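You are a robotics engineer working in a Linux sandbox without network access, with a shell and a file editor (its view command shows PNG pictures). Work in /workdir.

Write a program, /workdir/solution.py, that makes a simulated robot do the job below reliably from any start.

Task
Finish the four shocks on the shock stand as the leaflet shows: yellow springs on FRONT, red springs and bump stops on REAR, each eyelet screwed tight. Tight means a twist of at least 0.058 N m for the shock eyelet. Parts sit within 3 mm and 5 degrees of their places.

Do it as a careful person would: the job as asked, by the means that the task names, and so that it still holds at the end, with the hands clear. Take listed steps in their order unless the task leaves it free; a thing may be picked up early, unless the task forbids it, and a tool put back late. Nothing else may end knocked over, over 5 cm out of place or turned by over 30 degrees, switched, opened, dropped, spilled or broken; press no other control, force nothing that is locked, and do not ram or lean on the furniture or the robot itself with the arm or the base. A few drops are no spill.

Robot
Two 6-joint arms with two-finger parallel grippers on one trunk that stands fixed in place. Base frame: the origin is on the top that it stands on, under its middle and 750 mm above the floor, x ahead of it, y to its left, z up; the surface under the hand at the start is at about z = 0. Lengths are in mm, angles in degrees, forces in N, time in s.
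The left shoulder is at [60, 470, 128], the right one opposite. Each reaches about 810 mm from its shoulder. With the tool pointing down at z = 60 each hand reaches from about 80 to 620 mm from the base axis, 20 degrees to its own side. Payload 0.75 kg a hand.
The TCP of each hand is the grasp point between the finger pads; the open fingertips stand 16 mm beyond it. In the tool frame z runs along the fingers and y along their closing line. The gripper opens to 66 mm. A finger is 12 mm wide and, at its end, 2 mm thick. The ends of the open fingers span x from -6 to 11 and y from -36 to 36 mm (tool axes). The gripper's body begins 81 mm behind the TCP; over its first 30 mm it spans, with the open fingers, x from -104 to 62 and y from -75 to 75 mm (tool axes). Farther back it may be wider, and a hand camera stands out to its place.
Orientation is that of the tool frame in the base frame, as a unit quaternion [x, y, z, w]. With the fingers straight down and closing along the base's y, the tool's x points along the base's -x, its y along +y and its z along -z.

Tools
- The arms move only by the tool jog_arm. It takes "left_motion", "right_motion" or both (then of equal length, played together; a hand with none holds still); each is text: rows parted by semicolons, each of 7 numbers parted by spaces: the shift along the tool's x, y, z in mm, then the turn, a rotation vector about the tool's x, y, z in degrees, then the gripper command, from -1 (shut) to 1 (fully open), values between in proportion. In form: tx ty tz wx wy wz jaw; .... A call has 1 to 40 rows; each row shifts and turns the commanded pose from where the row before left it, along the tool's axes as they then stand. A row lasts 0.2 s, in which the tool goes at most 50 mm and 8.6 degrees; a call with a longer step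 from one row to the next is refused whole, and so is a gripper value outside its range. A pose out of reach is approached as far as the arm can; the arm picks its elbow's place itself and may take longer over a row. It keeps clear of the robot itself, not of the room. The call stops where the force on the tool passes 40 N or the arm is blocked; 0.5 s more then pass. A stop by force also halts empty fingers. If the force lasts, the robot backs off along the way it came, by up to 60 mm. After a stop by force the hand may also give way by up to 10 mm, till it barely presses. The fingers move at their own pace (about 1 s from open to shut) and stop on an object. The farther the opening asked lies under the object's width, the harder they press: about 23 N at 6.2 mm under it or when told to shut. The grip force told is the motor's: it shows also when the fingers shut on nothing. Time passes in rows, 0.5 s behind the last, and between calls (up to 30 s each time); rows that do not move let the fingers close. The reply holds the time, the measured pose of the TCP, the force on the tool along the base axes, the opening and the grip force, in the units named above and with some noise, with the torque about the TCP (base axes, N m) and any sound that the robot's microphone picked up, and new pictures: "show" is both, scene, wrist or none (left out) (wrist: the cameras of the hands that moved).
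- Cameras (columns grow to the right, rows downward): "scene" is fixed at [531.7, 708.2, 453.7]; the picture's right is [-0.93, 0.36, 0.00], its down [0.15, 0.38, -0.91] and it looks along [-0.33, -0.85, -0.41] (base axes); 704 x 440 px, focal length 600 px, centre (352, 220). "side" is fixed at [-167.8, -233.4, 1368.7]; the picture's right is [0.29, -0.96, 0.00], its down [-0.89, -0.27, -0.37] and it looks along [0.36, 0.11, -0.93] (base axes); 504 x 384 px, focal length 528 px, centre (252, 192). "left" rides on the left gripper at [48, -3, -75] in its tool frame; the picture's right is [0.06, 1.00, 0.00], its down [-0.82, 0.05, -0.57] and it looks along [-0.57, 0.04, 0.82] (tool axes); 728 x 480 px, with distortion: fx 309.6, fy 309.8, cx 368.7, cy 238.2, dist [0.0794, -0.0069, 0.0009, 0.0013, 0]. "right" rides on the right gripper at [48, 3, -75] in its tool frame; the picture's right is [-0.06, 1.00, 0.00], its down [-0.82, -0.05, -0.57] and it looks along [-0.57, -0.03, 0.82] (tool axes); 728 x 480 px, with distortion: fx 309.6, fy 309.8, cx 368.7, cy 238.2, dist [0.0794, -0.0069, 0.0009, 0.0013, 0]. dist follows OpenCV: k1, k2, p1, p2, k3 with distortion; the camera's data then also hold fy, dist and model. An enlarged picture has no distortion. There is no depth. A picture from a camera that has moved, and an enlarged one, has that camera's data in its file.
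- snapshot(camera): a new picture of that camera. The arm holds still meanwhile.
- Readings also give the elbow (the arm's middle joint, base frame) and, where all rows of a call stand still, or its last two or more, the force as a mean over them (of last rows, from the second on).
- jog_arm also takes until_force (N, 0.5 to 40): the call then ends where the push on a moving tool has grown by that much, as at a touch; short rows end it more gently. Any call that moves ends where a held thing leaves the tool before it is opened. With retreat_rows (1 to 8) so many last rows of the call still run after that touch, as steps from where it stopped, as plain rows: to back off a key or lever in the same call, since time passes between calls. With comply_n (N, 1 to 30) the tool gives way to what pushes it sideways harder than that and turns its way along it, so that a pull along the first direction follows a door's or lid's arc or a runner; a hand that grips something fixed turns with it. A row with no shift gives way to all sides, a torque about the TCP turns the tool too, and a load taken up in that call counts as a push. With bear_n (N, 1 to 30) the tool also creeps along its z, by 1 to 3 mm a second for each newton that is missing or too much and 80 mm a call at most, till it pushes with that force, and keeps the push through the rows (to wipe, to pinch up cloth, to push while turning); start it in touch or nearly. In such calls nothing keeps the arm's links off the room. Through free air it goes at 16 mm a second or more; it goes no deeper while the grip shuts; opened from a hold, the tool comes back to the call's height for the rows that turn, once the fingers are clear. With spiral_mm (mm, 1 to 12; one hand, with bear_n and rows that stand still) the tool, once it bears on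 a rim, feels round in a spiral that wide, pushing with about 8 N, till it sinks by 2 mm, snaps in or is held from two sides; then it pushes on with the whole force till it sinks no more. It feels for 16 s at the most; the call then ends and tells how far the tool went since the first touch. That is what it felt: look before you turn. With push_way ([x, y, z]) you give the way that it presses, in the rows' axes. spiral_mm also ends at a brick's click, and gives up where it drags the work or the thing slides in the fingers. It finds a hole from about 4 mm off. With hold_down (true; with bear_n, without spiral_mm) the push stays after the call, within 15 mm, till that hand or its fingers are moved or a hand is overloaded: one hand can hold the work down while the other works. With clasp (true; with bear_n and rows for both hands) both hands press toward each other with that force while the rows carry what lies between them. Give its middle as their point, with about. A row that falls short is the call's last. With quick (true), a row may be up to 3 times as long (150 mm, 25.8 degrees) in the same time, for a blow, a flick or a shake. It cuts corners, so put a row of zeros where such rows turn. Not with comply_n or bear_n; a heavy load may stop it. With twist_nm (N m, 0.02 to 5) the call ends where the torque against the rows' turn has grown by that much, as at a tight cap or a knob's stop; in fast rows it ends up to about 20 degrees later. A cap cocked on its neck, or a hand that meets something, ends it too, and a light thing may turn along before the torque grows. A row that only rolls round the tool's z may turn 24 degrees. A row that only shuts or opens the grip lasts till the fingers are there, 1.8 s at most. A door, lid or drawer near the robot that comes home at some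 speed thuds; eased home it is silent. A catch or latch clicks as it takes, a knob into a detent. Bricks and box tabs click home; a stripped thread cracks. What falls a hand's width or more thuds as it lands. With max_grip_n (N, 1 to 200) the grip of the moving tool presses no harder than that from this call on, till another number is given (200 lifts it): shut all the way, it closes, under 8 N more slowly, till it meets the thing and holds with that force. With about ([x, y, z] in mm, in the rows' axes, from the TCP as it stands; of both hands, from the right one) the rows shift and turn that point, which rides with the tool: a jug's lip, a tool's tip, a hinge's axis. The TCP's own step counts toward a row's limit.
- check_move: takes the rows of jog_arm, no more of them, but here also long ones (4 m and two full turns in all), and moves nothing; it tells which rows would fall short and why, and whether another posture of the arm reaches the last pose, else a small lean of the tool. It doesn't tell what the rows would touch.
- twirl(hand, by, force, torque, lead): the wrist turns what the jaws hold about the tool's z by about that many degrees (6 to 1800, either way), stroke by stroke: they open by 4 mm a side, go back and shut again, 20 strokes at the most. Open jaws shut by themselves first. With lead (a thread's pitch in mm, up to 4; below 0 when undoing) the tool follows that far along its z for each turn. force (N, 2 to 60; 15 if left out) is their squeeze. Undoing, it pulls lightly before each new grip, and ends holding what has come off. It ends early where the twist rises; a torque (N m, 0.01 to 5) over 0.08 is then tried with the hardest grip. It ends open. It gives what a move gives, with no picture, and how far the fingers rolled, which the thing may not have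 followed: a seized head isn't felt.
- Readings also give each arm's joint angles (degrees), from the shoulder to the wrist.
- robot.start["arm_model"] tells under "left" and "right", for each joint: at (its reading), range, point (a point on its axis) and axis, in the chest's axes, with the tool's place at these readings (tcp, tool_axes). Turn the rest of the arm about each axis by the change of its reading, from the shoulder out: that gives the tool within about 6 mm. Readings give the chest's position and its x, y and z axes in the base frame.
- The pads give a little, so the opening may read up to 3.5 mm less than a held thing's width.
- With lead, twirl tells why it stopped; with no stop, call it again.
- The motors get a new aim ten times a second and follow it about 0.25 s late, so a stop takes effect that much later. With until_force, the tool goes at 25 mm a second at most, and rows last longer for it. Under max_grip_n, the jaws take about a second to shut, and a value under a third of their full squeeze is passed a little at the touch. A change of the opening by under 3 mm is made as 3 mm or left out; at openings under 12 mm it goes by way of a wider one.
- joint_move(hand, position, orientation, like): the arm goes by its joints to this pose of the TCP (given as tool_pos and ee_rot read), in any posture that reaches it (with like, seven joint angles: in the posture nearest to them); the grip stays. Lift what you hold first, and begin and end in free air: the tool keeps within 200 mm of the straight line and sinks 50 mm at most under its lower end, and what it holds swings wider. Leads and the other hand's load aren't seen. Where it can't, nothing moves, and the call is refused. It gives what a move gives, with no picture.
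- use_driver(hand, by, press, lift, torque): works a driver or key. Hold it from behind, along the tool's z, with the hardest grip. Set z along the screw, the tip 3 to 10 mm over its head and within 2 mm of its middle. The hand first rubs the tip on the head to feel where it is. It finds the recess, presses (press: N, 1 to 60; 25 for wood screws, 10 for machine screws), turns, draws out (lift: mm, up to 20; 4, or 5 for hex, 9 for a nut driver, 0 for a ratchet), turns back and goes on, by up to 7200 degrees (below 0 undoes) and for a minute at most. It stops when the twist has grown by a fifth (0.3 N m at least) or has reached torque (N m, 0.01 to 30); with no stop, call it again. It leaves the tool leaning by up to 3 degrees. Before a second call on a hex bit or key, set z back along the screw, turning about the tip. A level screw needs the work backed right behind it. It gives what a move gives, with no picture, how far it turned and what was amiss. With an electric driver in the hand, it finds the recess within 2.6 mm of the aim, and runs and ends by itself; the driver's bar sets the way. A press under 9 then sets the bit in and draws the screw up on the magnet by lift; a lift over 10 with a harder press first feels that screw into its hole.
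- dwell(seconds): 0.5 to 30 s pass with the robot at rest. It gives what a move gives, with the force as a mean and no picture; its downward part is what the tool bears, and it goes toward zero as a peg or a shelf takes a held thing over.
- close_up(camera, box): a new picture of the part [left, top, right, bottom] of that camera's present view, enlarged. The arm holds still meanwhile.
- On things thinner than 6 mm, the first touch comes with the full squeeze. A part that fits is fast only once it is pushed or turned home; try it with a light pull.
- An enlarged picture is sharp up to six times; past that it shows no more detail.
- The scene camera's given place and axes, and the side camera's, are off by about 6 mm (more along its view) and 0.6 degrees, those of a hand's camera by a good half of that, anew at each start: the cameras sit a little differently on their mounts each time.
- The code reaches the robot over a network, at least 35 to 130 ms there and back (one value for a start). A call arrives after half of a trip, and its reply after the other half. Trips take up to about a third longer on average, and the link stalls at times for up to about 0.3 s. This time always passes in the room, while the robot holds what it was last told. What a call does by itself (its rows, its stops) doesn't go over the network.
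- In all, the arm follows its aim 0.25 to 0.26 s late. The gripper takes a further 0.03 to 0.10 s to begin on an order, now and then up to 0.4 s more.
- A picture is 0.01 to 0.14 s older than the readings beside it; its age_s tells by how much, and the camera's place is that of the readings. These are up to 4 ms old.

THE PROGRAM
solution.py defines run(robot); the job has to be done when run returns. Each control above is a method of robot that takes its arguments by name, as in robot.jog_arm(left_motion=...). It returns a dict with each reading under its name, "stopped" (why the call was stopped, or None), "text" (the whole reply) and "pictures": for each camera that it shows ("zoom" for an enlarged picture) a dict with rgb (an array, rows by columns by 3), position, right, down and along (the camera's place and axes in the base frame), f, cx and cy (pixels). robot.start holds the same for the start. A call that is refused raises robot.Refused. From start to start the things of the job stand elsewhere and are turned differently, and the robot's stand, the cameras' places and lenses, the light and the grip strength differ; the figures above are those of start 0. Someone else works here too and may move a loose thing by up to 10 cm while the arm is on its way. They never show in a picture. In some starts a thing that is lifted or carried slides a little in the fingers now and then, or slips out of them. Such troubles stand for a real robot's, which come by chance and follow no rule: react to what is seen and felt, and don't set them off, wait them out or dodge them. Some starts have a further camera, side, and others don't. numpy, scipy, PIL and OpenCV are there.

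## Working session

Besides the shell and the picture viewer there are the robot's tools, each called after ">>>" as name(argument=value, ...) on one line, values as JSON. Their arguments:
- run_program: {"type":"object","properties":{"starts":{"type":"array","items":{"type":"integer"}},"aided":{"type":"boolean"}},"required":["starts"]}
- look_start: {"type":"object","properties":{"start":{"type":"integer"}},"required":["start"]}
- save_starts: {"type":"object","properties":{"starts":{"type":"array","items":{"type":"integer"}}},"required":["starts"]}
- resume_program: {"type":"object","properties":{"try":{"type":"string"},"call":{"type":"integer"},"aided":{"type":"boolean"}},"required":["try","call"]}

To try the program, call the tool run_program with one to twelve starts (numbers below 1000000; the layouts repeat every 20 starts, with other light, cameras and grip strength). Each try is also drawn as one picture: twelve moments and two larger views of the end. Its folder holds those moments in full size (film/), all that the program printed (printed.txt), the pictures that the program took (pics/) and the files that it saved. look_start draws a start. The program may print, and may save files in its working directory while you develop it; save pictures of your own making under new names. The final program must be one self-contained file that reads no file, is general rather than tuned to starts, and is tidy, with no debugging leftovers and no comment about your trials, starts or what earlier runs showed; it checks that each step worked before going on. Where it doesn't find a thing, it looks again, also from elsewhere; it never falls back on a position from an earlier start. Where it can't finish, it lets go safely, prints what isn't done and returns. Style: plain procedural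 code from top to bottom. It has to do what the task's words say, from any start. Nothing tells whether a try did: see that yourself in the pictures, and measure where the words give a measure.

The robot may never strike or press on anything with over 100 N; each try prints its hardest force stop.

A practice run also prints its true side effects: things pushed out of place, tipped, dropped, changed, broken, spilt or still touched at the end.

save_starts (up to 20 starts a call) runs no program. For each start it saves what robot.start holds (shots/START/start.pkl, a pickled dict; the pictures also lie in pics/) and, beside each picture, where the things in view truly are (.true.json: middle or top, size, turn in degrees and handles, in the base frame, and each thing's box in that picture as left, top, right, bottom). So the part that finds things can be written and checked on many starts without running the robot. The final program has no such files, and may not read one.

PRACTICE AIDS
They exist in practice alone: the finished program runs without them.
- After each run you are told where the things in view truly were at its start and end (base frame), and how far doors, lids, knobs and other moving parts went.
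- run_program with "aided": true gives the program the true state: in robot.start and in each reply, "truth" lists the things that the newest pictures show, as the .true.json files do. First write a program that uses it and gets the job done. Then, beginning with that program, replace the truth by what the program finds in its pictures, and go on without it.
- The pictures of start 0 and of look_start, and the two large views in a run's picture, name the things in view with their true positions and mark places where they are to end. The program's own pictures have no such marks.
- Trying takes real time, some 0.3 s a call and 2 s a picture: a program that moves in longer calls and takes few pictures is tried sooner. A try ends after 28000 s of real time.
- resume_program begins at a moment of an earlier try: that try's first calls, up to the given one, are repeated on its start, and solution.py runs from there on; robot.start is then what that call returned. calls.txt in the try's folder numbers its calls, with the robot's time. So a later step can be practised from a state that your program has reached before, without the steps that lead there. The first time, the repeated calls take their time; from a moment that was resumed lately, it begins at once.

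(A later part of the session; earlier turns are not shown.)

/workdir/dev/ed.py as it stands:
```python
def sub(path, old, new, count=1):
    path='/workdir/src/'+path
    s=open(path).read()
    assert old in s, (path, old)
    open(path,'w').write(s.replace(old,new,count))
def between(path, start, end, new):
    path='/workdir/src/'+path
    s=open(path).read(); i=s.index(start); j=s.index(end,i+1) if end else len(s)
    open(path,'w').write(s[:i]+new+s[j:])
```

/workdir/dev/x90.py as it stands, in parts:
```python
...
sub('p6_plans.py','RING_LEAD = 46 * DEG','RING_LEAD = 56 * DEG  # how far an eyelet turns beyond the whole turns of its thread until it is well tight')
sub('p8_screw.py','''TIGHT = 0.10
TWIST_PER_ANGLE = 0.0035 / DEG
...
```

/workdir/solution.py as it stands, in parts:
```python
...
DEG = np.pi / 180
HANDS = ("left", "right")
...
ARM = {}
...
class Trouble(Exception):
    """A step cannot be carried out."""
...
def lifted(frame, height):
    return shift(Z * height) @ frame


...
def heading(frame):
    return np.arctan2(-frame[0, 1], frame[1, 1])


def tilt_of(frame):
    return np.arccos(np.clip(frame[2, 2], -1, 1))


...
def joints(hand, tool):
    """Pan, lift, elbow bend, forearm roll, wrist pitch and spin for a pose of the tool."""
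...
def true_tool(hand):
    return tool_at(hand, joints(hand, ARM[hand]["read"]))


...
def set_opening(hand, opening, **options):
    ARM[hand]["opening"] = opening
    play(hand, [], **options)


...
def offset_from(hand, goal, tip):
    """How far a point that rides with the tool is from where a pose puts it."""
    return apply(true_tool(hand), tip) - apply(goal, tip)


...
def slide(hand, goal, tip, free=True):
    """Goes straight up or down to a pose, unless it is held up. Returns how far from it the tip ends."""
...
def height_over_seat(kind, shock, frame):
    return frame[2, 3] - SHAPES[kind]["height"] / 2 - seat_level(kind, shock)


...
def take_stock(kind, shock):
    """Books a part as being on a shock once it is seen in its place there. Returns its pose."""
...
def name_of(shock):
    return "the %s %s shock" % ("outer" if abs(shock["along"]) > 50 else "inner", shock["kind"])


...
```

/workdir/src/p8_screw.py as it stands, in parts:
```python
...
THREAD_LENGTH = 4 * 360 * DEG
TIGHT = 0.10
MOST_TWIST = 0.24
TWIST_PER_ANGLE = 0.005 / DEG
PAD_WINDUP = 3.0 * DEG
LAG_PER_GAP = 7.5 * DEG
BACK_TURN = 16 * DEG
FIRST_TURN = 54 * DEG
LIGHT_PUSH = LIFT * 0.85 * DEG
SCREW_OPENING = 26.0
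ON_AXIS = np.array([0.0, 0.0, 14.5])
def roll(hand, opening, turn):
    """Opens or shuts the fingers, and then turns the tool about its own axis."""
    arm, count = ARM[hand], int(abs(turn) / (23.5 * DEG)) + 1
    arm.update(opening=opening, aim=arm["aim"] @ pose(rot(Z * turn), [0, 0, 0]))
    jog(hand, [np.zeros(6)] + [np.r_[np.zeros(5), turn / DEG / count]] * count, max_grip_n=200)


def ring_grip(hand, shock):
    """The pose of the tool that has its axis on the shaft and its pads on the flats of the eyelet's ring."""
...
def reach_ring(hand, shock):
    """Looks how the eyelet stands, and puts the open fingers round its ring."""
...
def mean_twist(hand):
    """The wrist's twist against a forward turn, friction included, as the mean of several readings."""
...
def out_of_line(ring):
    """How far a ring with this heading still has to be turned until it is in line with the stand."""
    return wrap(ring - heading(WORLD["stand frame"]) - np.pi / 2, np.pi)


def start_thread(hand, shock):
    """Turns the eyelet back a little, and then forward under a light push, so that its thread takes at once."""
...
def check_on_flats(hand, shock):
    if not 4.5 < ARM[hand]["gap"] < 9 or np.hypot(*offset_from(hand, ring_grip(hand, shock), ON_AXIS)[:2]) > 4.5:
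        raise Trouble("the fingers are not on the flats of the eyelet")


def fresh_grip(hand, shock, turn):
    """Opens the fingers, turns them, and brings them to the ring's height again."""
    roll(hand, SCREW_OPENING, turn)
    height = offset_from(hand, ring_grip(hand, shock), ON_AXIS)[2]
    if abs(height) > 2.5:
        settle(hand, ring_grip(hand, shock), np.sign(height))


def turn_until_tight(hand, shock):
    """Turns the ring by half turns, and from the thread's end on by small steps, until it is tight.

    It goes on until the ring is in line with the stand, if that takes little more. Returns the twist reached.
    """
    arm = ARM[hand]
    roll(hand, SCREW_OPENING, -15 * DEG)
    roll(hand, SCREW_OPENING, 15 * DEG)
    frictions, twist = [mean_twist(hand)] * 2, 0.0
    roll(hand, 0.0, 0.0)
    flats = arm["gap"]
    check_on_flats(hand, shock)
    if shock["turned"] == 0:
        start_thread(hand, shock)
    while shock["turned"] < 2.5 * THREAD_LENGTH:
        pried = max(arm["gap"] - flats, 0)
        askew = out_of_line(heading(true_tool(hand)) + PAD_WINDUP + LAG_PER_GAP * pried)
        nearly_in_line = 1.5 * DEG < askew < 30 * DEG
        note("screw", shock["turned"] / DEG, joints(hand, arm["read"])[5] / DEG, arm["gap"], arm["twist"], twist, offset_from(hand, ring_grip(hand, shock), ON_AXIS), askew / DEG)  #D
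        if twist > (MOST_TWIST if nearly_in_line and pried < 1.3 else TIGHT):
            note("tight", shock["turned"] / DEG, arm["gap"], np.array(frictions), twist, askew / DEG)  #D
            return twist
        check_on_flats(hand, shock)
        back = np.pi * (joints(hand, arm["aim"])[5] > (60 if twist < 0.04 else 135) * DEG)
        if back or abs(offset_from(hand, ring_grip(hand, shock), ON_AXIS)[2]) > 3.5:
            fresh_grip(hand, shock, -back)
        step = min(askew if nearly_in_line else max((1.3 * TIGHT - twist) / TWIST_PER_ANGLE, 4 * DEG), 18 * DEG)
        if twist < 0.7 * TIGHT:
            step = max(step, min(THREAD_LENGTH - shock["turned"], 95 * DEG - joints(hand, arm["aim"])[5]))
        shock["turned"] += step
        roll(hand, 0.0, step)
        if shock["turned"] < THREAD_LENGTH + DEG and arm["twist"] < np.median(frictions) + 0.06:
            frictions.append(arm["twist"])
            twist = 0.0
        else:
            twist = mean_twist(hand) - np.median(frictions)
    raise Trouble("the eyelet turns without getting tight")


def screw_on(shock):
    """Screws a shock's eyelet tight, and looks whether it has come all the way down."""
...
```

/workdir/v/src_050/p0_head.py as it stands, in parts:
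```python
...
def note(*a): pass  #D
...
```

```bash
cd /workdir && cat src/p0_head.py src/p1_arm.py; cat dev/e80.py dev/r8.py dev/hooks.py
```

```text
"""Finishes the four shocks on the shock stand.

Lengths are in mm, angles in radians unless a name says otherwise, and poses are 4 x 4 matrices.
The world frame is that of the grid on the cutting mat, which lies close to the base frame.
"""
from itertools import product

import cv2
import numpy as np
from scipy.ndimage import map_coordinates
from scipy.optimize import least_squares
from scipy.spatial.transform import Rotation

DEG = np.pi / 180
HANDS = ("left", "right")
SIDE = {"left": 1, "right": -1}
OTHER = {"left": "right", "right": "left"}
X, Y, Z = np.eye(3)
HALF_TURN = np.diag([1.0, -1.0, -1.0, 1.0])

STEPS = ("collar", "bump stop", "short spring", "long spring", "cup", "eyelet")
PARTS_OF = {"FRONT": ("collar", "short spring", "cup", "eyelet"),
            "REAR": ("collar", "bump stop", "long spring", "cup", "eyelet")}
MAT_Z = 16.0
STAND_Z = 34.0
ENGAGED = 3.0  # how far above its seat an eyelet sits before it is screwed down

ARM = {}
WORLD = {}


class Trouble(Exception):
    """A step cannot be carried out."""


def note(*a): pass  #D
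def keep(*a): pass  #D
def dump(*a): pass  #D
def state(*a): pass  #D
def checkpoint(*a): pass  #D


# ---------------------------------------------------------------- geometry

def first(items):
    return items[0]


def rot(vector):
    return cv2.Rodrigues(np.asarray(vector, float))[0]


def rotvec(matrix):
    return Rotation.from_matrix(matrix).as_rotvec()


def pose(rotation, position):
    result = np.eye(4)
    result[:3, :3], result[:3, 3] = rotation, position
    return result


def shift(vector):
    return pose(np.eye(3), vector)


def lifted(frame, height):
    return shift(Z * height) @ frame


def turn_about(point, vector):
    rotation = rot(vector)
    return pose(rotation, point - rotation @ point)


def inverse(frame):
    return pose(frame[:3, :3].T, -frame[:3, :3].T @ frame[:3, 3])


def apply(frame, points):
    return np.asarray(points) @ frame[:3, :3].T + frame[:3, 3]


def unit(vector):
    return vector / np.maximum(np.linalg.norm(vector, axis=-1, keepdims=True), 1e-9)


def wrap(angle, period=2 * np.pi):
    return (angle + period / 2) % period - period / 2


def align(start, end):
    """The shortest rotation that takes one direction to another."""
    axis = np.cross(start, end)
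    if np.linalg.norm(axis) < 1e-9:
        return np.eye(3) if start @ end > 0 else rot(unit(np.cross(start, [0.6, 0.8, 0.1])) * np.pi)
    return rot(unit(axis) * np.arctan2(np.linalg.norm(axis), start @ end))


def downward(yaw, pitch=0.0):
    """A tool orientation with a level closing line. A positive pitch lifts the camera's side."""
    return rot(Z * yaw) @ np.diag([-1.0, 1.0, -1.0]) @ rot(Y * pitch)


def heading(frame):
    return np.arctan2(-frame[0, 1], frame[1, 1])


def tilt_of(frame):
    return np.arccos(np.clip(frame[2, 2], -1, 1))
# ---------------------------------------------------------------- the arms

HAND_TO_TOOL = np.array([[0.0, 0, 1], [0, 1, 0], [-1, 0, 0]])
FRICTION = np.array([0.3, 0.5, 0.4, 0.15, 0.1, 0.3]) * DEG
STICKING = np.array([0.35, 0.3, 0.2, -1, -1, 0.4]) * DEG
SAG = np.array([0.0, 0.9, 0.55, 0.0, 0.15, 0.1]) * DEG
LOWEST_ANGLES = np.array([-74, -112, 13, -150, 15, -157]) * DEG
HIGHEST_ANGLES = np.array([74, 40, 132, 150, 122, 157]) * DEG
CALIBRATION_SPREAD = np.r_[[2.5 * DEG] * 6, [4.0] * 3, [0.4 * DEG] * 3, [6.0, 6.0, 3.0], [0.2 * DEG] * 3]
STEADY_BEND = 28 * DEG
LIFT, SPIN = np.eye(6)[[1, 5]]
FULL_GAP = 66.0
HELD_UP = 9.0  # a tool that stays so far above its aim rests on something


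def set_up_arms(robot):
    start = robot.start
    for hand in HANDS:
        model = start["arm_model"][hand]
        points = np.array([model["point"][1], model["point"][3], model["point"][5], model["tcp"]])
        ARM[hand] = {"shoulder": points[0] + start["chest position"],
                     "links": np.linalg.norm(np.diff(points, axis=0), axis=1),
                     "errors": np.zeros(18), "foot": np.eye(4), "sightings": [], "residual": None,
                     "sag": SAG.copy(), "bias": np.zeros(6), "passes": 0, "in step": False,
                     "opening": FULL_GAP, "held": None, "outlook": None}
    take_readings(start)
    for hand in HANDS:
        ARM[hand]["aim"] = ARM[hand]["read"]
        ARM[hand]["mount"] = inverse(ARM[hand]["read"]) @ camera_as_read(start["pictures"][hand])


def take_readings(reply):
    for hand in HANDS:
        if hand + "_tool_pos" in reply:
            rotation = Rotation.from_quat(reply[hand + "_ee_rot"]).as_matrix()
            ARM[hand].update(read=pose(rotation, reply[hand + "_tool_pos"]), gap=reply[hand + "_finger_gap"],
                             force=np.array(reply[hand + "_ft_force"]), twist=-rotation[:, 2] @ reply[hand + "_torque"])
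    return reply


def camera_as_read(picture):
    axes = np.array([picture["right"], picture["down"], picture["along"]]).T
    return pose(Rotation.from_matrix(axes).as_matrix(), picture["position"])


def joints(hand, tool):
    """Pan, lift, elbow bend, forearm roll, wrist pitch and spin for a pose of the tool."""
    upper, fore, palm = ARM[hand]["links"]
    wrist = tool[:3, 3] - palm * tool[:3, 2] - ARM[hand]["shoulder"]
    pan = np.arctan2(wrist[1], wrist[0])
    bend = np.arccos(min((wrist @ wrist - upper ** 2 - fore ** 2) / (2 * upper * fore), 1.0))
    lift = -np.arctan2(wrist[2], np.hypot(*wrist[:2])) - np.arctan2(fore * np.sin(bend), upper + fore * np.cos(bend))
    rest = (rot(Z * pan) @ rot(Y * (lift + bend))).T @ tool[:3, :3] @ HAND_TO_TOOL.T
    return np.array([pan, lift, bend, np.arctan2(rest[1, 0], -rest[2, 0]),
                     np.arctan2(np.hypot(*rest[0, 1:]), rest[0, 0]), np.arctan2(rest[0, 1], rest[0, 2])])


def linkage(hand, angles):
    """A point on each joint's axis, the axes, and the pose of the tool."""
    upper, fore, palm = ARM[hand]["links"]
    point, rotation, points, axes = ARM[hand]["shoulder"], np.eye(3), [], []
    for axis, angle, length in zip((Z, Y, Y, X, Y, X), angles, (0, upper, fore, 0, 0, palm)):
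        points.append(point)
        axes.append(rotation @ axis)
        rotation = rotation @ rot(axis * angle)
        point = point + length * rotation[:, 0]
    return np.array(points), np.array(axes), pose(rotation @ HAND_TO_TOOL, point)


def arm_foot(hand, errors):
    return shift(errors[12:15]) @ turn_about(ARM[hand]["shoulder"], errors[15:18])


def camera_mount(hand, errors=None):
    errors = ARM[hand]["errors"] if errors is None else errors
    return ARM[hand]["mount"] @ pose(rot(errors[9:12]), errors[6:9])


def with_residual(hand, tool, sign):
    """Near the last picture, adds or takes off what the arm's model could not explain in that picture."""
    if ARM[hand]["residual"] is None:
        return tool
    seen_at, move, turn = ARM[hand]["residual"]
    distance = np.linalg.norm(tool[:3, 3] - seen_at[:3, 3]) + 150 * np.linalg.norm(tool[:3, :3] - seen_at[:3, :3])
    weight = sign * np.exp(-(distance / 120) ** 2)
    return pose(rot(turn * weight) @ tool[:3, :3], tool[:3, 3] + move * weight)


def tool_at(hand, angles):
    """The true pose of the tool when the joints read these angles."""
    arm = ARM[hand]
    return with_residual(hand, arm["foot"] @ linkage(hand, angles + arm["errors"][:6])[2], 1)


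def true_tool(hand):
    return tool_at(hand, joints(hand, ARM[hand]["read"]))


def angles_for(hand, tool):
    """What the joints read when the tool truly has this pose."""
    arm = ARM[hand]
    return joints(hand, inverse(arm["foot"]) @ with_residual(hand, tool, -1)) - arm["errors"][:6]


def reach_margin(hand, tool):
    """The angle that the joint nearest to its limit has left."""
    angles = angles_for(hand, tool)
    return min(np.min(angles - LOWEST_ANGLES), np.min(HIGHEST_ANGLES - angles))


def leaned(hand, tool, pivot=None, bend=0.0, give=0.0):
    """The pose, leaned toward the shoulder about a point as far as reaching it requires.

    A nearly straight elbow is unsteady, so a bend may be asked for, less give times the lean that it costs.
    """
    pivot = tool[:3, 3] if pivot is None else pivot
    axis = unit(np.cross(pivot - ARM[hand]["shoulder"], Z))
    for lean in np.r_[np.arange(0, 6, 0.25), np.arange(6, 45)] * DEG:
        result = turn_about(pivot, axis * lean) @ tool
        angles = angles_for(hand, result)
        if angles[2] > max(LOWEST_ANGLES[2], bend - give * lean) and angles[4] < HIGHEST_ANGLES[4]:
            return result
    return tool


def raised(hand, goal, tip, rise):
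    """The pose with the tip straight above its place in a goal, for which the elbow need not get much straighter."""
    above = lifted(goal, rise)
    return leaned(hand, above, apply(above, tip), min(angles_for(hand, goal)[2], STEADY_BEND) - 3 * DEG)


def calibrate(hand, read, camera, covariance):
    """Fits the offsets of joints, camera and foot to all places at which the camera has seen itself."""
    arm = ARM[hand]
    certainty = np.linalg.inv(2 * covariance + np.diag(np.r_[[0.2] * 3, [0.04 * DEG] * 3] ** 2))
    arm["sightings"] = arm["sightings"][:9] + arm["sightings"][9:][-24:] + [(joints(hand, read), camera, certainty)]
    errors = arm["errors"]
    for _ in range(3 if len(arm["sightings"]) < 6 else 1):
        normal, pull = np.diag(CALIBRATION_SPREAD ** -2), -errors * CALIBRATION_SPREAD ** -2
        foot, bracket = arm_foot(hand, errors), camera_mount(hand, errors)
        for angles, seen, weight in arm["sightings"]:
            points, axes, tool = linkage(hand, angles + errors[:6])
            points, expected = apply(foot, points), foot @ tool @ bracket
            place, rotation, zero = expected[:3, 3], expected[:3, :3], np.zeros((3, 3))
            slope = np.block([[np.cross(axes, place - points).T, rotation, zero, np.eye(3),
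                               np.cross(np.eye(3), place - points[0]).T],
                              [axes.T, zero, rotation, zero, np.eye(3)]])
            miss = np.r_[seen[:3, 3] - place, rotvec(seen[:3, :3] @ rotation.T)]
            if len(arm["sightings"]) > 6:
                weight = weight / np.sqrt(1 + miss @ weight @ miss / 12)
            normal += slope.T @ weight @ slope
            pull += slope.T @ weight @ miss
        errors = errors + np.linalg.solve(normal, pull)
    arm.update(errors=errors, foot=arm_foot(hand, errors), residual=None)
    seen, expected = camera @ inverse(camera_mount(hand)), tool_at(hand, joints(hand, read))
    arm["residual"] = (seen, seen[:3, 3] - expected[:3, 3], rotvec(seen[:3, :3] @ expected[:3, :3].T))


def jog(hand, rows, rest=1, **options):
    """Plays rows of shifts and turns (in degrees) with the present opening, and then rows of rest."""
    arm = ARM[hand]
    jaw, gap = 2 * arm["opening"] / FULL_GAP - 1, arm["gap"]
    rows = [[*row, jaw] for row in list(rows) + [np.zeros(6)] * rest]
    for done in range(0, len(rows), 40):
        text = ";".join(" ".join("%.4f" % value for value in row) for row in rows[done:done + 40])
        try:
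            reply = take_readings(WORLD["robot"].jog_arm(**{hand + "_motion": text}, **options))
            stop = reply["stopped"] or "out of reach" in reply["text"] and "the pose is out of reach"
        except WORLD["robot"].Refused as refusal:
            stop = str(refusal)
        if stop:
            arm.update({"aim": arm["read"], "in step": False})
            raise Trouble("the %s arm was stopped: %s" % (hand, stop))
    if arm["held"] is not None and arm["gap"] < gap - 3.5:
        raise Trouble("the %s has slipped in the fingers" % arm["held"]["kind"])


def play(hand, path, rest=1, **options):
    """Sends the motors' aim through the given joint angles, one row each."""
    rows = []
    for angles in path:
        aim = linkage(hand, np.r_[angles[:2], max(angles[2], 4 * DEG), angles[3:]])[2]
        step = inverse(ARM[hand]["aim"]) @ aim
        turn = rotvec(step[:3, :3])
        count = int(max(np.linalg.norm(step[:3, 3]) / 48, np.linalg.norm(turn) / (8.4 * DEG))) + 1
        rows += [np.r_[rot(turn * i / count).T @ step[:3, 3], turn / DEG] / count for i in range(count)]
        ARM[hand]["aim"] = aim
    jog(hand, rows, rest, **options)


def set_opening(hand, opening, **options):
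    ARM[hand]["opening"] = opening
    play(hand, [], **options)


def get_in_step(hand):
    """Gives the arm an aim that is exactly known. The hand has to be in free air."""
    aim = linkage(hand, joints(hand, ARM[hand]["read"]) - ARM[hand]["sag"])[2]
    try:
        take_readings(WORLD["robot"].joint_move(hand=hand, position=aim[:3, 3].tolist(),
                                                orientation=Rotation.from_matrix(aim[:3, :3]).as_quat().tolist()))
        ARM[hand].update({"aim": aim, "in step": True})
    except WORLD["robot"].Refused as refusal:
        print("The %s arm goes on from its readings: %s" % (hand, refusal))


def follow(hand, legs, pace=36.0, rest=1):
    """Moves along legs, each a list of joint angles, at up to pace mm a row and easing at their ends."""
    arm = ARM[hand]
    last, path = joints(hand, arm["aim"]), []
    for leg in legs:
        corners = np.array([last] + [angles - arm["sag"] for angles in leg])
        tools = np.array([linkage(hand, angles)[2] for angles in corners])
        lengths = np.maximum(np.linalg.norm(np.diff(tools[:, :3, 3], axis=0), axis=1) / pace,
                             np.linalg.norm(np.diff(tools[:, :3, :3], axis=0), axis=(1, 2)) / (11 * DEG))
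        way = np.r_[0, np.cumsum(lengths + 1e-6)]
        count = int(1.4 * way[-1]) + 1
        shares = np.arange(1, count + 1) / count
        eased = (shares - 0.4 * np.sin(2 * np.pi * shares) / (2 * np.pi)) * way[-1]
        path += list(np.array([np.interp(eased, way, joint) for joint in corners.T]).T)
        last = corners[-1]
    play(hand, path, rest)
    arm.update(bias=np.zeros(6), passes=0)


def offset_from(hand, goal, tip):
    """How far a point that rides with the tool is from where a pose puts it."""
    return apply(true_tool(hand), tip) - apply(goal, tip)


def hover(hand, goal, tip, tolerance, passes=8):
    """Comes down on a pose in free air, with a run-up in every joint so that friction leaves the same lag each time.

    This is repeated until the tip is near enough, and teaches how the arm lags there. Returns whether it is.
    """
    arm = ARM[hand]
    angles = angles_for(hand, goal)
    way = angles - angles_for(hand, raised(hand, goal, tip, 10))
    way[1] = max(way[1], 0.5 * DEG)
    signs = np.where(np.abs(way) > 0.3 * DEG, np.sign(way), 1)
    extra = signs * np.maximum(1.3 * DEG - way * signs, 0)
    for count in range(passes):
        end = angles - arm["sag"] - arm["bias"] + FRICTION * signs
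        play(hand, [end - way - extra * share for share in (1, 1, 0.6)]
             + [end - (way + 0.4 * extra) * share for share in (0.8, 0.55, 0.3, 0.1, 0)])
        offset = offset_from(hand, goal, tip)
        note("hover", offset)  #D
        if offset[2] > HELD_UP:
            break
        arm["bias"] = arm["bias"] + (joints(hand, arm["read"]) - angles) / (arm["passes"] + 1.3)
        arm["passes"] = min(arm["passes"] + 1, 2)
        if np.hypot(*offset[:2]) < tolerance * (1 + 0.12 * count) and -2.5 < offset[2] < 4:
            return True
    return False


def nudge(hand, goal, tip, free=True):
    """A short straight move. Joints that would hardly turn stay stuck, and the others make up for them."""
    arm = ARM[hand]
    now = joints(hand, arm["read"])
    points, axes, tool = linkage(hand, now)
    slope = np.r_[np.cross(axes, apply(tool, tip) - points).T, axes.T * 60] * np.c_[[1, 1, 0.6, 1, 1, 1]]
    wanted = angles_for(hand, goal) - now
    moving = np.abs(wanted) > STICKING
    change = np.zeros(6)
    change[moving] = np.linalg.lstsq(slope[:, moving], slope @ wanted, rcond=None)[0]
    start = now - arm["sag"] - arm["bias"] + FRICTION * np.clip(change / (0.1 * DEG), -1, 1)
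    count = int(np.linalg.norm(offset_from(hand, goal, tip)) / 4) + 2
    play(hand, [start + change * (i + 1) / count for i in range(count)])
    if free:
        arm["bias"] = arm["bias"] + 0.3 * (np.abs(change) > 0.15 * DEG) * (joints(hand, arm["read"]) - now - change)
    note("nudge", offset_from(hand, goal, tip), change / DEG, (joints(hand, arm["read"]) - now - change) / DEG, arm["force"], arm["gap"])  #D
    return offset_from(hand, goal, tip)


def slide(hand, goal, tip, free=True):
    """Goes straight up or down to a pose, unless it is held up. Returns how far from it the tip ends."""
    height = offset_from(hand, goal, tip)[2]
    for rise in np.linspace(height, 0, int(abs(height) / 16) + 2)[1:]:
        if nudge(hand, raised(hand, goal, tip, rise), tip, free)[2] * np.sign(height) > 6:
            break
    return offset_from(hand, goal, tip)


def shoulder_turn(hand, goal, tip):
    """The turn of the shoulder's lift alone that brings the tip to its height in a pose."""
    points, axes, tool = linkage(hand, joints(hand, ARM[hand]["read"]))
    return -offset_from(hand, goal, tip)[2] / np.cross(axes[1], apply(tool, tip) - points[1])[2]


def sink(hand, goal, tip, wiggles=np.zeros((5, 6))):
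    """Lowers the tool to a pose's height by the shoulder alone, which keeps it from straying.

    The wiggles, one set of joint angles for each row, are laid over that move.
    """
    arm, turn = ARM[hand], shoulder_turn(hand, goal, tip)
    start = joints(hand, arm["read"]) - arm["sag"] - arm["bias"] + LIFT * FRICTION * np.sign(turn)
    play(hand, [start + LIFT * turn * (i + 1) / len(wiggles) + wiggle for i, wiggle in enumerate(wiggles)])
    note("sink", offset_from(hand, goal, tip), len(wiggles), arm["force"], arm["gap"])  #D
    return offset_from(hand, goal, tip)


def stirring(hand, goal, tip):
    """Wiggles of the wrist that take the tip over its place in a pose and round it in small circles."""
    points, axes, tool = linkage(hand, joints(hand, ARM[hand]["read"]))
    slope = np.cross(axes, apply(tool, tip) - points)[3:5, :2]
    phases = np.linspace(0, 4 * np.pi, 17)[1:]
    circles = 2.5 * np.sqrt(np.abs(np.sin(phases / 4)))[:, None] * np.c_[np.cos(phases), np.sin(phases)]
    return (circles - offset_from(hand, goal, tip)[:2]) @ np.linalg.inv(slope) @ np.eye(6)[3:5]
# experiment: eyelets only; how does the start of the turning affect the angle of the seat?
STEPS=("eyelet",); N=start_no(); COUNT=[0]
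def sroll(hand,opening,turn,pace):
    arm,count=ARM[hand],int(abs(turn)/(pace*DEG))+1
    arm.update(opening=opening,aim=arm["aim"]@pose(rot(Z*turn),[0,0,0]))
    jog(hand,[np.zeros(6)]+[np.r_[np.zeros(5),turn/DEG/count]]*count,max_grip_n=SCREW_GRIP)
def askew_of(hand): return wrap(heading(true_tool(hand))+PAD_WINDUP-heading(WORLD["stand frame"])-np.pi/2,np.pi)
def forward(hand,shock,variant,tag):
    arm=ARM[hand]; roll(hand,0.0,0.0); flats=arm['gap']; a0=askew_of(hand)/DEG; turned=0.0; fr=[]
    z0=offset_from(hand,ring_grip(hand,shock),ON_AXIS); f0=arm['force'][2]
    if variant in (2,3): play(hand,[joints(hand,arm['aim'])+LIFT*0.85*DEG]*2)
    if variant in (1,2): sroll(hand,0.0,48*DEG,3); turned=48*DEG
    elif variant==3: roll(hand,0.0,70*DEG); turned=70*DEG
    z1=offset_from(hand,ring_grip(hand,shock),ON_AXIS); f1=arm['force'][2]
    if variant in (2,3): play(hand,[joints(hand,arm['aim'])-LIFT*0.85*DEG]*2)
    R=[]; twist=0
    while turned<THREAD_LENGTH+300*DEG:
        shock['turned']=turned; grip=ring_grip(hand,shock); offset=offset_from(hand,grip,ON_AXIS)
        if twist>0.15 or arm['gap']>flats+0.9: break
        if not 4.5<arm['gap']<8.5 or np.hypot(*offset[:2])>4.5: raise Trouble('off flats')
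        back=np.pi*(joints(hand,arm['aim'])[5]>(60 if twist<0.04 else 135)*DEG)
        if back or abs(offset[2])>3.5:
            roll(hand,SCREW_OPENING,-back); height=offset_from(hand,grip,ON_AXIS)[2]
            if abs(height)>2.5: settle(hand,grip,np.sign(height))
        step=max(8*DEG,min(THREAD_LENGTH-24*DEG-turned,95*DEG-joints(hand,arm['aim'])[5]))
        turned+=step; roll(hand,0.0,step)
        if turned<THREAD_LENGTH-23*DEG: fr.append(mean_twist(hand) if turned>900*DEG else arm['twist'])
        else: twist=mean_twist(hand)-np.median(fr); R.append((round(turned/DEG-1440),round(askew_of(hand)/DEG),round(twist,3),round(arm['gap']-flats,1)))
    import json
    with open('exp.txt','a') as f: f.write(json.dumps(dict(tag=tag,variant=variant,hand=hand,a0=a0,z0=list(z0),z1=list(z1),f0=f0,f1=f1,fr=fr,R=R))+'\n')
    return turned,twist
def backward(hand,shock,turned):
    arm=ARM[hand]
    while turned>-20*DEG+1e-6:
        shock['turned']=max(turned,0); grip=ring_grip(hand,shock)
        if joints(hand,arm['aim'])[5]<-50*DEG:
            roll(hand,SCREW_OPENING,np.pi); height=offset_from(hand,grip,ON_AXIS)[2]
            if abs(height)>2.5: settle(hand,grip,np.sign(height))
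        step=min(turned+20*DEG,joints(hand,arm['aim'])[5]+100*DEG); turned-=step; roll(hand,0.0,-step)
        note('back',turned/DEG,arm['gap'],arm['twist'],offset_from(hand,grip,ON_AXIS),arm['force'])
    roll(hand,SCREW_OPENING,0.0)
def turn_until_tight(hand,shock):
    variant=(N+COUNT[0])%4; COUNT[0]+=1
    roll(hand,SCREW_OPENING,-15*DEG); roll(hand,SCREW_OPENING,15*DEG)
    turned,twist=forward(hand,shock,variant,'fresh')
    if COUNT[0] in (1,4):
        backward(hand,shock,turned)
        if joints(hand,ARM[hand]['aim'])[5]>30*DEG: roll(hand,SCREW_OPENING,-np.pi)
        turned,twist=forward(hand,shock,variant,'again')
    return twist
_run=run
def run(robot):
    try: _run(Spy(robot))
    except Exception: note(traceback.format_exc()); print(traceback.format_exc(-3))
def report(): print('end')
# 500-599: slips while threaded; 600-699: drops at the end of a way / unseen thing on the set-down spot; else plain
N=start_no(); _rng=np.random.default_rng(N)
SLIPS={k:int(_rng.integers(1,3)) for k in STEPS if 500<=N<600}; INSIDE=[0]
_thread=thread; _sink=sink
def thread(hand,shock,yaw,release):
    k=ARM[hand]['held']['kind']
    if k in SLIPS:
        SLIPS[k]-=1; INSIDE[0]=SLIPS[k]==0
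    try: return _thread(hand,shock,yaw,release)
    finally: INSIDE[0]=0
def fumble(hand):
    jaw='%.3f'%(2*(ARM[hand]['gap']+8)/66-1); z='0 0 0 0 0 0 '
    r=WORLD['robot'].jog_arm(**{hand+'_motion':';'.join([z+jaw]*3+[z+'-1']*2)})
    note('!! SLIP',ARM[hand]['held']['kind'],r[hand+'_finger_gap']); return r
def sink(hand,*a,**k):
    r=_sink(hand,*a,**k)
    if INSIDE[0] and (r[2]<3.5 or _rng.random()<0.3):
        INSIDE[0]=0; reply=fumble(hand)
        if N%3: take_readings(reply); ARM[hand].update({'aim':ARM[hand]['read'],'in step':False}); raise Trouble('practice slip')
    return r
TODO={'collar':1,'cup':1,'eyelet':1,'bump stop':1} if 600<=N<700 else {}
_mount=mount
def mount(hand,shock):
    held=ARM[hand]['held']; k=held['kind']
    if TODO.get(k):
        TODO[k]=0
        _,spot,yaw,tilt=plan_setting_down(hand,held,free_spots((hand,hand_beside(shock))))
        travel(hand,placing(held,yaw,tilt,spot+Z*(12 if k=='collar' else 3)),rest=3); note('!! AT',spot)
        if k in('collar','cup'):
            take_readings(fumble(hand)); ARM[hand].update({'aim':ARM[hand]['read'],'in step':False}); raise Trouble('practice drop')
        let_go(hand); TODO['again '+k]=1; raise Trouble('practice: left unmapped')
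    if TODO.get('again '+k):
        TODO['again '+k]=0; note('!! AGAIN'); return False
    return _mount(hand,shock)
_run=run
def run(robot):
    try: _run(Spy(robot))
    except Exception: note(traceback.format_exc()); print(traceback.format_exc(-3))
    note('END')
import pickle as _pk, time as _tm, os, traceback
np.set_printoptions(precision=2, suppress=True, linewidth=200, sign=' ', floatmode='fixed')
def dump(name,obj): _pk.dump(obj,open(name,'wb'))
def state(): return {'ARM':ARM,'WORLD':{k:v for k,v in WORLD.items() if k!='robot'}}
def start_no(): return int(os.getcwd().split('start')[-1].split('_')[0])
def restore(robot,path):
    x=_pk.load(open('/workdir/runs/'+path,'rb')); ARM.update(x[0]['ARM']); WORLD.update(x[0]['WORLD']); WORLD['robot']=robot; return x[1:]
def brief(r): return ' | '.join(l for l in r['text'].split('\n') if not l.startswith(('left','chest','right','clock')))
_T0=_tm.time(); CALLS=[0,0.0]; KEPT=[0]
def _f(x): return '%.2f'%x if isinstance(x,(float,np.floating)) else '('+' '.join(map(_f,x))+')' if isinstance(x,tuple) else str(x)
def note(*a):
    with open('log.txt','a') as f: f.write('%4d %4.0f %s\n'%(CALLS[0],_tm.time()-_T0,' '.join(map(_f,a))))
def keep(tag,part,views,frame):
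    KEPT[0]+=1; os.makedirs('kept',exist_ok=True)
    vs=[{k:(cv2.imencode('.jpg',v[k],[1,96])[1] if k=='rgb' else v[k]) for k in v if k not in('edges','mat')} for v in views]
    dump('kept/%04d_%s.pkl'%(CALLS[0],tag),(part,vs,frame,{h:{k:ARM[h][k] for k in('mount','errors')} for h in HANDS},{k:WORLD.get(k) for k in('shocks','stand frame','board')}))
class Spy:
    def __init__(s,r,n=0): s.r=r; s.Refused=r.Refused; s.start=r.start; s.last=None; CALLS[0]=n
    def __getattr__(s,n):
        def f(**k):
            CALLS[0]+=1; r=getattr(s.r,n)(**k); s.last=r
            if r.get('stopped') or r.get('sound'): note('!!',n,brief(r)[:300])
            return r
        return f
def checkpoint(name): note('== checkpoint',name); dump('%s.pkl'%name,(state(),CALLS[0]))
def resume(robot,path):
    n,=restore(robot,path); WORLD['robot']=Spy(robot,n)
_survey=survey
def survey():
    if WORLD['surveys']>=12: raise RuntimeError('too many surveys')
    note('SURVEY'); _survey()
```

```bash
cd /workdir && cat dev/ed.py && grep -n "RING_LEAD" -B6 -A10 src/p6_plans.py | sed -n 1,90p; cat dev/lint.py; ls runs | tail -30
```

```text
def sub(path, old, new, count=1):
    path='/workdir/src/'+path
    s=open(path).read()
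    assert old in s, (path, old)
    open(path,'w').write(s.replace(old,new,count))
def between(path, start, end, new):
    path='/workdir/src/'+path
    s=open(path).read(); i=s.index(start); j=s.index(end,i+1) if end else len(s)
    open(path,'w').write(s[:i]+new+s[j:])
6-UPRIGHT_PITCHES = np.array([0, -10, -20, -30]) * DEG
7-SWERVES = np.array([0, -22, 22]) * DEG
8-CANTS = np.array([0, -11, 11, -22, 22, -40, 40]) * DEG
9-PLAY = 12.0
10-LEAST_ROOM = 2.5
11-DETOUR = 3.0
12:RING_LEAD = 56 * DEG  # how far an eyelet turns beyond the whole turns of its thread until it is well tight
13-
14-
15-def stands(part):
16-    return tilt_of(part["pose"]) < (20 if part["kind"] == "eyelet" else 8) * DEG
17-
18-
19-def is_endwise(part, rotation=np.eye(3)):
20-    """Whether a tool so turned closes along a part's axis."""
21-    return abs(part["pose"][:3, 2] @ rotation[:3, 1]) > 0.7
22-
--
153-def plan_mounting(hand, held, shock):
154-    """The effort of putting the held part on a shock, the yaw for it, and the level at which to let go."""
155-    kind, best = held["kind"], (np.inf, None, None)
156-    yaws, seat = YAWS, seat_level(kind, shock)
157-    if kind == "eyelet":
158-        ring = heading(placing(held, 0.0, 0.0, np.zeros(3)) @ held["pose"])
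159:        yaws, seat = heading(WORLD["stand frame"]) - ring + RING_LEAD + np.array([-0.5, 0.5]) * np.pi, seat + ENGAGED
160-    excess = max(abs(pitch_of(placing(held, 0.0, 0.0, np.zeros(3))) / DEG + 10) - 24, 0)
161-    if excess > 8 or is_endwise(held):
162-        return best
163-    points, cylinders = hand_points(held["width"] + 5), obstacles()
164-    for yaw in yaws:
165-        lean = tilt_of(on_shock(hand, held, shock, yaw, tip_level(shock) + 8) @ held["pose"])
166-        if lean > (6 if kind == "eyelet" else 1) * DEG:
167-            continue
168-        for level in np.arange(seat, max(seat, min(seat + 26, entry_level(kind, shock) - 14)) + 0.1, 2):
169-            tool = on_shock(hand, held, shock, yaw, level)
import glob,ast,re,collections
for f in sorted(glob.glob('src/p*.py')):
    for i,l in enumerate(open(f).read().splitlines(),1):
        if len(l)>120 and not l.endswith('#D'): print(f[4:],i,len(l),l.strip()[:200])
s='\n\n'.join(open(p).read() for p in sorted(glob.glob('src/p*.py')))
s=''.join(l for l in s.splitlines(True) if not l.rstrip().endswith('#D'))
t=ast.parse(s); loads=collections.Counter(n.id for n in ast.walk(t) if isinstance(n,ast.Name) and isinstance(n.ctx,ast.Load))
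top=set()
for n in t.body:
    if isinstance(n,(ast.FunctionDef,ast.ClassDef)): top.add(n.name)
    if isinstance(n,ast.Assign): top|={m.id for x in n.targets for m in ast.walk(x) if isinstance(m,ast.Name)}
    if isinstance(n,(ast.Import,ast.ImportFrom)): top|={(a.asname or a.name) for a in n.names}
print('unused top',[x for x in top if not loads[x]])
import builtins
for n in t.body:
    if isinstance(n,ast.FunctionDef):
        st={m.id for m in ast.walk(n) if isinstance(m,ast.Name) and isinstance(m.ctx,ast.Store)}|{a.arg for m in ast.walk(n) if isinstance(m,ast.arguments) for a in m.args+([m.vararg] if m.vararg else [])+([m.kwarg] if m.kwarg else [])}|{m.name for m in ast.walk(n) if isinstance(m,(ast.FunctionDef,ast.ExceptHandler)) and m is not n and m.name}
        ld={m.id for m in ast.walk(n) if isinstance(m,ast.Name) and isinstance(m.ctx,ast.Load)}
        u=st-ld-{'_'}; und=ld-st-top-set(dir(builtins)); sh=(st&top)
        if u or und or sh: print(n.name,'unused',u,'undefined',und,'shadows',sh)
print(len(s.splitlines()),'lines')
049_start868
049_start876
049_start892
050_start1000
050_start1001
050_start1002
050_start1003
050_start1004
050_start1005
050_start1006
050_start1007
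050_start1008
050_start1009
050_start1010
050_start1011
051_start0
051_start1
051_start10
051_start2
051_start20
051_start22
051_start23
051_start29
051_start3
051_start7
051_start8
051_start9
052_start0
052_start3
052_start9
```

```bash
cd /workdir/dev && cat > x91.py <<'EOF'
from ed import *
between('p8_screw.py','def turn_until_tight',None,'''def turn_until_tight(hand, shock):
    """Turns the ring by half turns, and from the thread's end on by small steps, until it is tight.

    It goes on until the ring is in line with the stand, if that takes little more. Returns the twist reached.
    """
    arm = ARM[hand]
    roll(hand, SCREW_OPENING, -15 * DEG)
    roll(hand, SCREW_OPENING, 15 * DEG)
    frictions, twist = [mean_twist(hand)] * 2, 0.0
    roll(hand, 0.0, 0.0)
    flats = arm["gap"]
    check_on_flats(hand, shock)
    if shock["turned"] == 0:
        start_thread(hand, shock)
    while shock["turned"] < 2.5 * THREAD_LENGTH:
        pried = max(arm["gap"] - flats, 0)
        askew = out_of_line(heading(true_tool(hand)) + PAD_WINDUP + LAG_PER_GAP * pried)
        nearly_in_line = 1.5 * DEG < askew < 30 * DEG
        enough = 0.8 * TIGHT if pried > MOST_PRIED else MOST_TWIST if nearly_in_line else TIGHT
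        note("screw", shock["turned"] / DEG, joints(hand, arm["read"])[5] / DEG, arm["gap"], arm["twist"], twist, offset_from(hand, ring_grip(hand, shock), ON_AXIS), askew / DEG)  #D
        if twist > enough:
            note("tight", shock["turned"] / DEG, arm["gap"], np.array(frictions), twist, askew / DEG, pried)  #D
            return twist
        check_on_flats(hand, shock)
        back = np.pi * (joints(hand, arm["aim"])[5] > (60 if twist < 0.04 else 135) * DEG)
        if back or abs(offset_from(hand, ring_grip(hand, shock), ON_AXIS)[2]) > 3.5:
            fresh_grip(hand, shock, -back)
        step = np.clip((enough + 0.02 - twist) / TWIST_PER_ANGLE, 4 * DEG, 18 * DEG)
        if nearly_in_line:
            step = min(step, askew)
        if twist < 0.7 * TIGHT:
            step = max(step, min(THREAD_LENGTH - shock["turned"], 95 * DEG - joints(hand, arm["aim"])[5]))
        shock["turned"] += step
        roll(hand, 0.0, step)
        if shock["turned"] < THREAD_LENGTH + DEG and arm["twist"] < np.median(frictions) + 0.06:
            frictions.append(arm["twist"])
            twist = 0.0
        else:
            twist = mean_twist(hand) - np.median(frictions)
    raise Trouble("the eyelet turns without getting tight")


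def screw_on(shock):
    """Screws a shock's eyelet tight, and looks whether it has come all the way down and round."""
    hand = max(HANDS, key=lambda hand: tilt_of(ring_grip(hand, shock)))
    for _ in range(2):
        reach_ring(hand, shock)
        twist = turn_until_tight(hand, shock)
        shock["ring"] = heading(true_tool(hand))
        set_opening(hand, SCREW_OPENING)
        slide(hand, lifted(true_tool(hand), 15), ON_AXIS, False)
        if height_over_seat("eyelet", shock, take_stock("eyelet", shock)) > 1.6:
            raise Trouble("the eyelet is not down on its cup")
        askew = out_of_line(shock["ring"])
        note("ended", shock["along"], hand, twist, askew / DEG, shock["ring"] / DEG)  #D
        if twist > 0.8 * MOST_TWIST or not 3.5 * DEG < askew < 30 * DEG:
            break
    shock["tight"] = True
    print("The eyelet of %s is tight at %.2f N m, its ring %.0f degrees off the stand's line."
          % (name_of(shock), twist, abs(askew) / DEG))
''')
sub('p8_screw.py','LAG_PER_GAP = 7.5 * DEG\n','LAG_PER_GAP = 7.5 * DEG\nMOST_PRIED = 1.3\n')
EOF
python3 x91.py && cd .. && python3 dev/lint.py && python3 build.py hooks r8 && python3 -m py_compile solution.py
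```

```text
unused top ['run']
2214 lines
```

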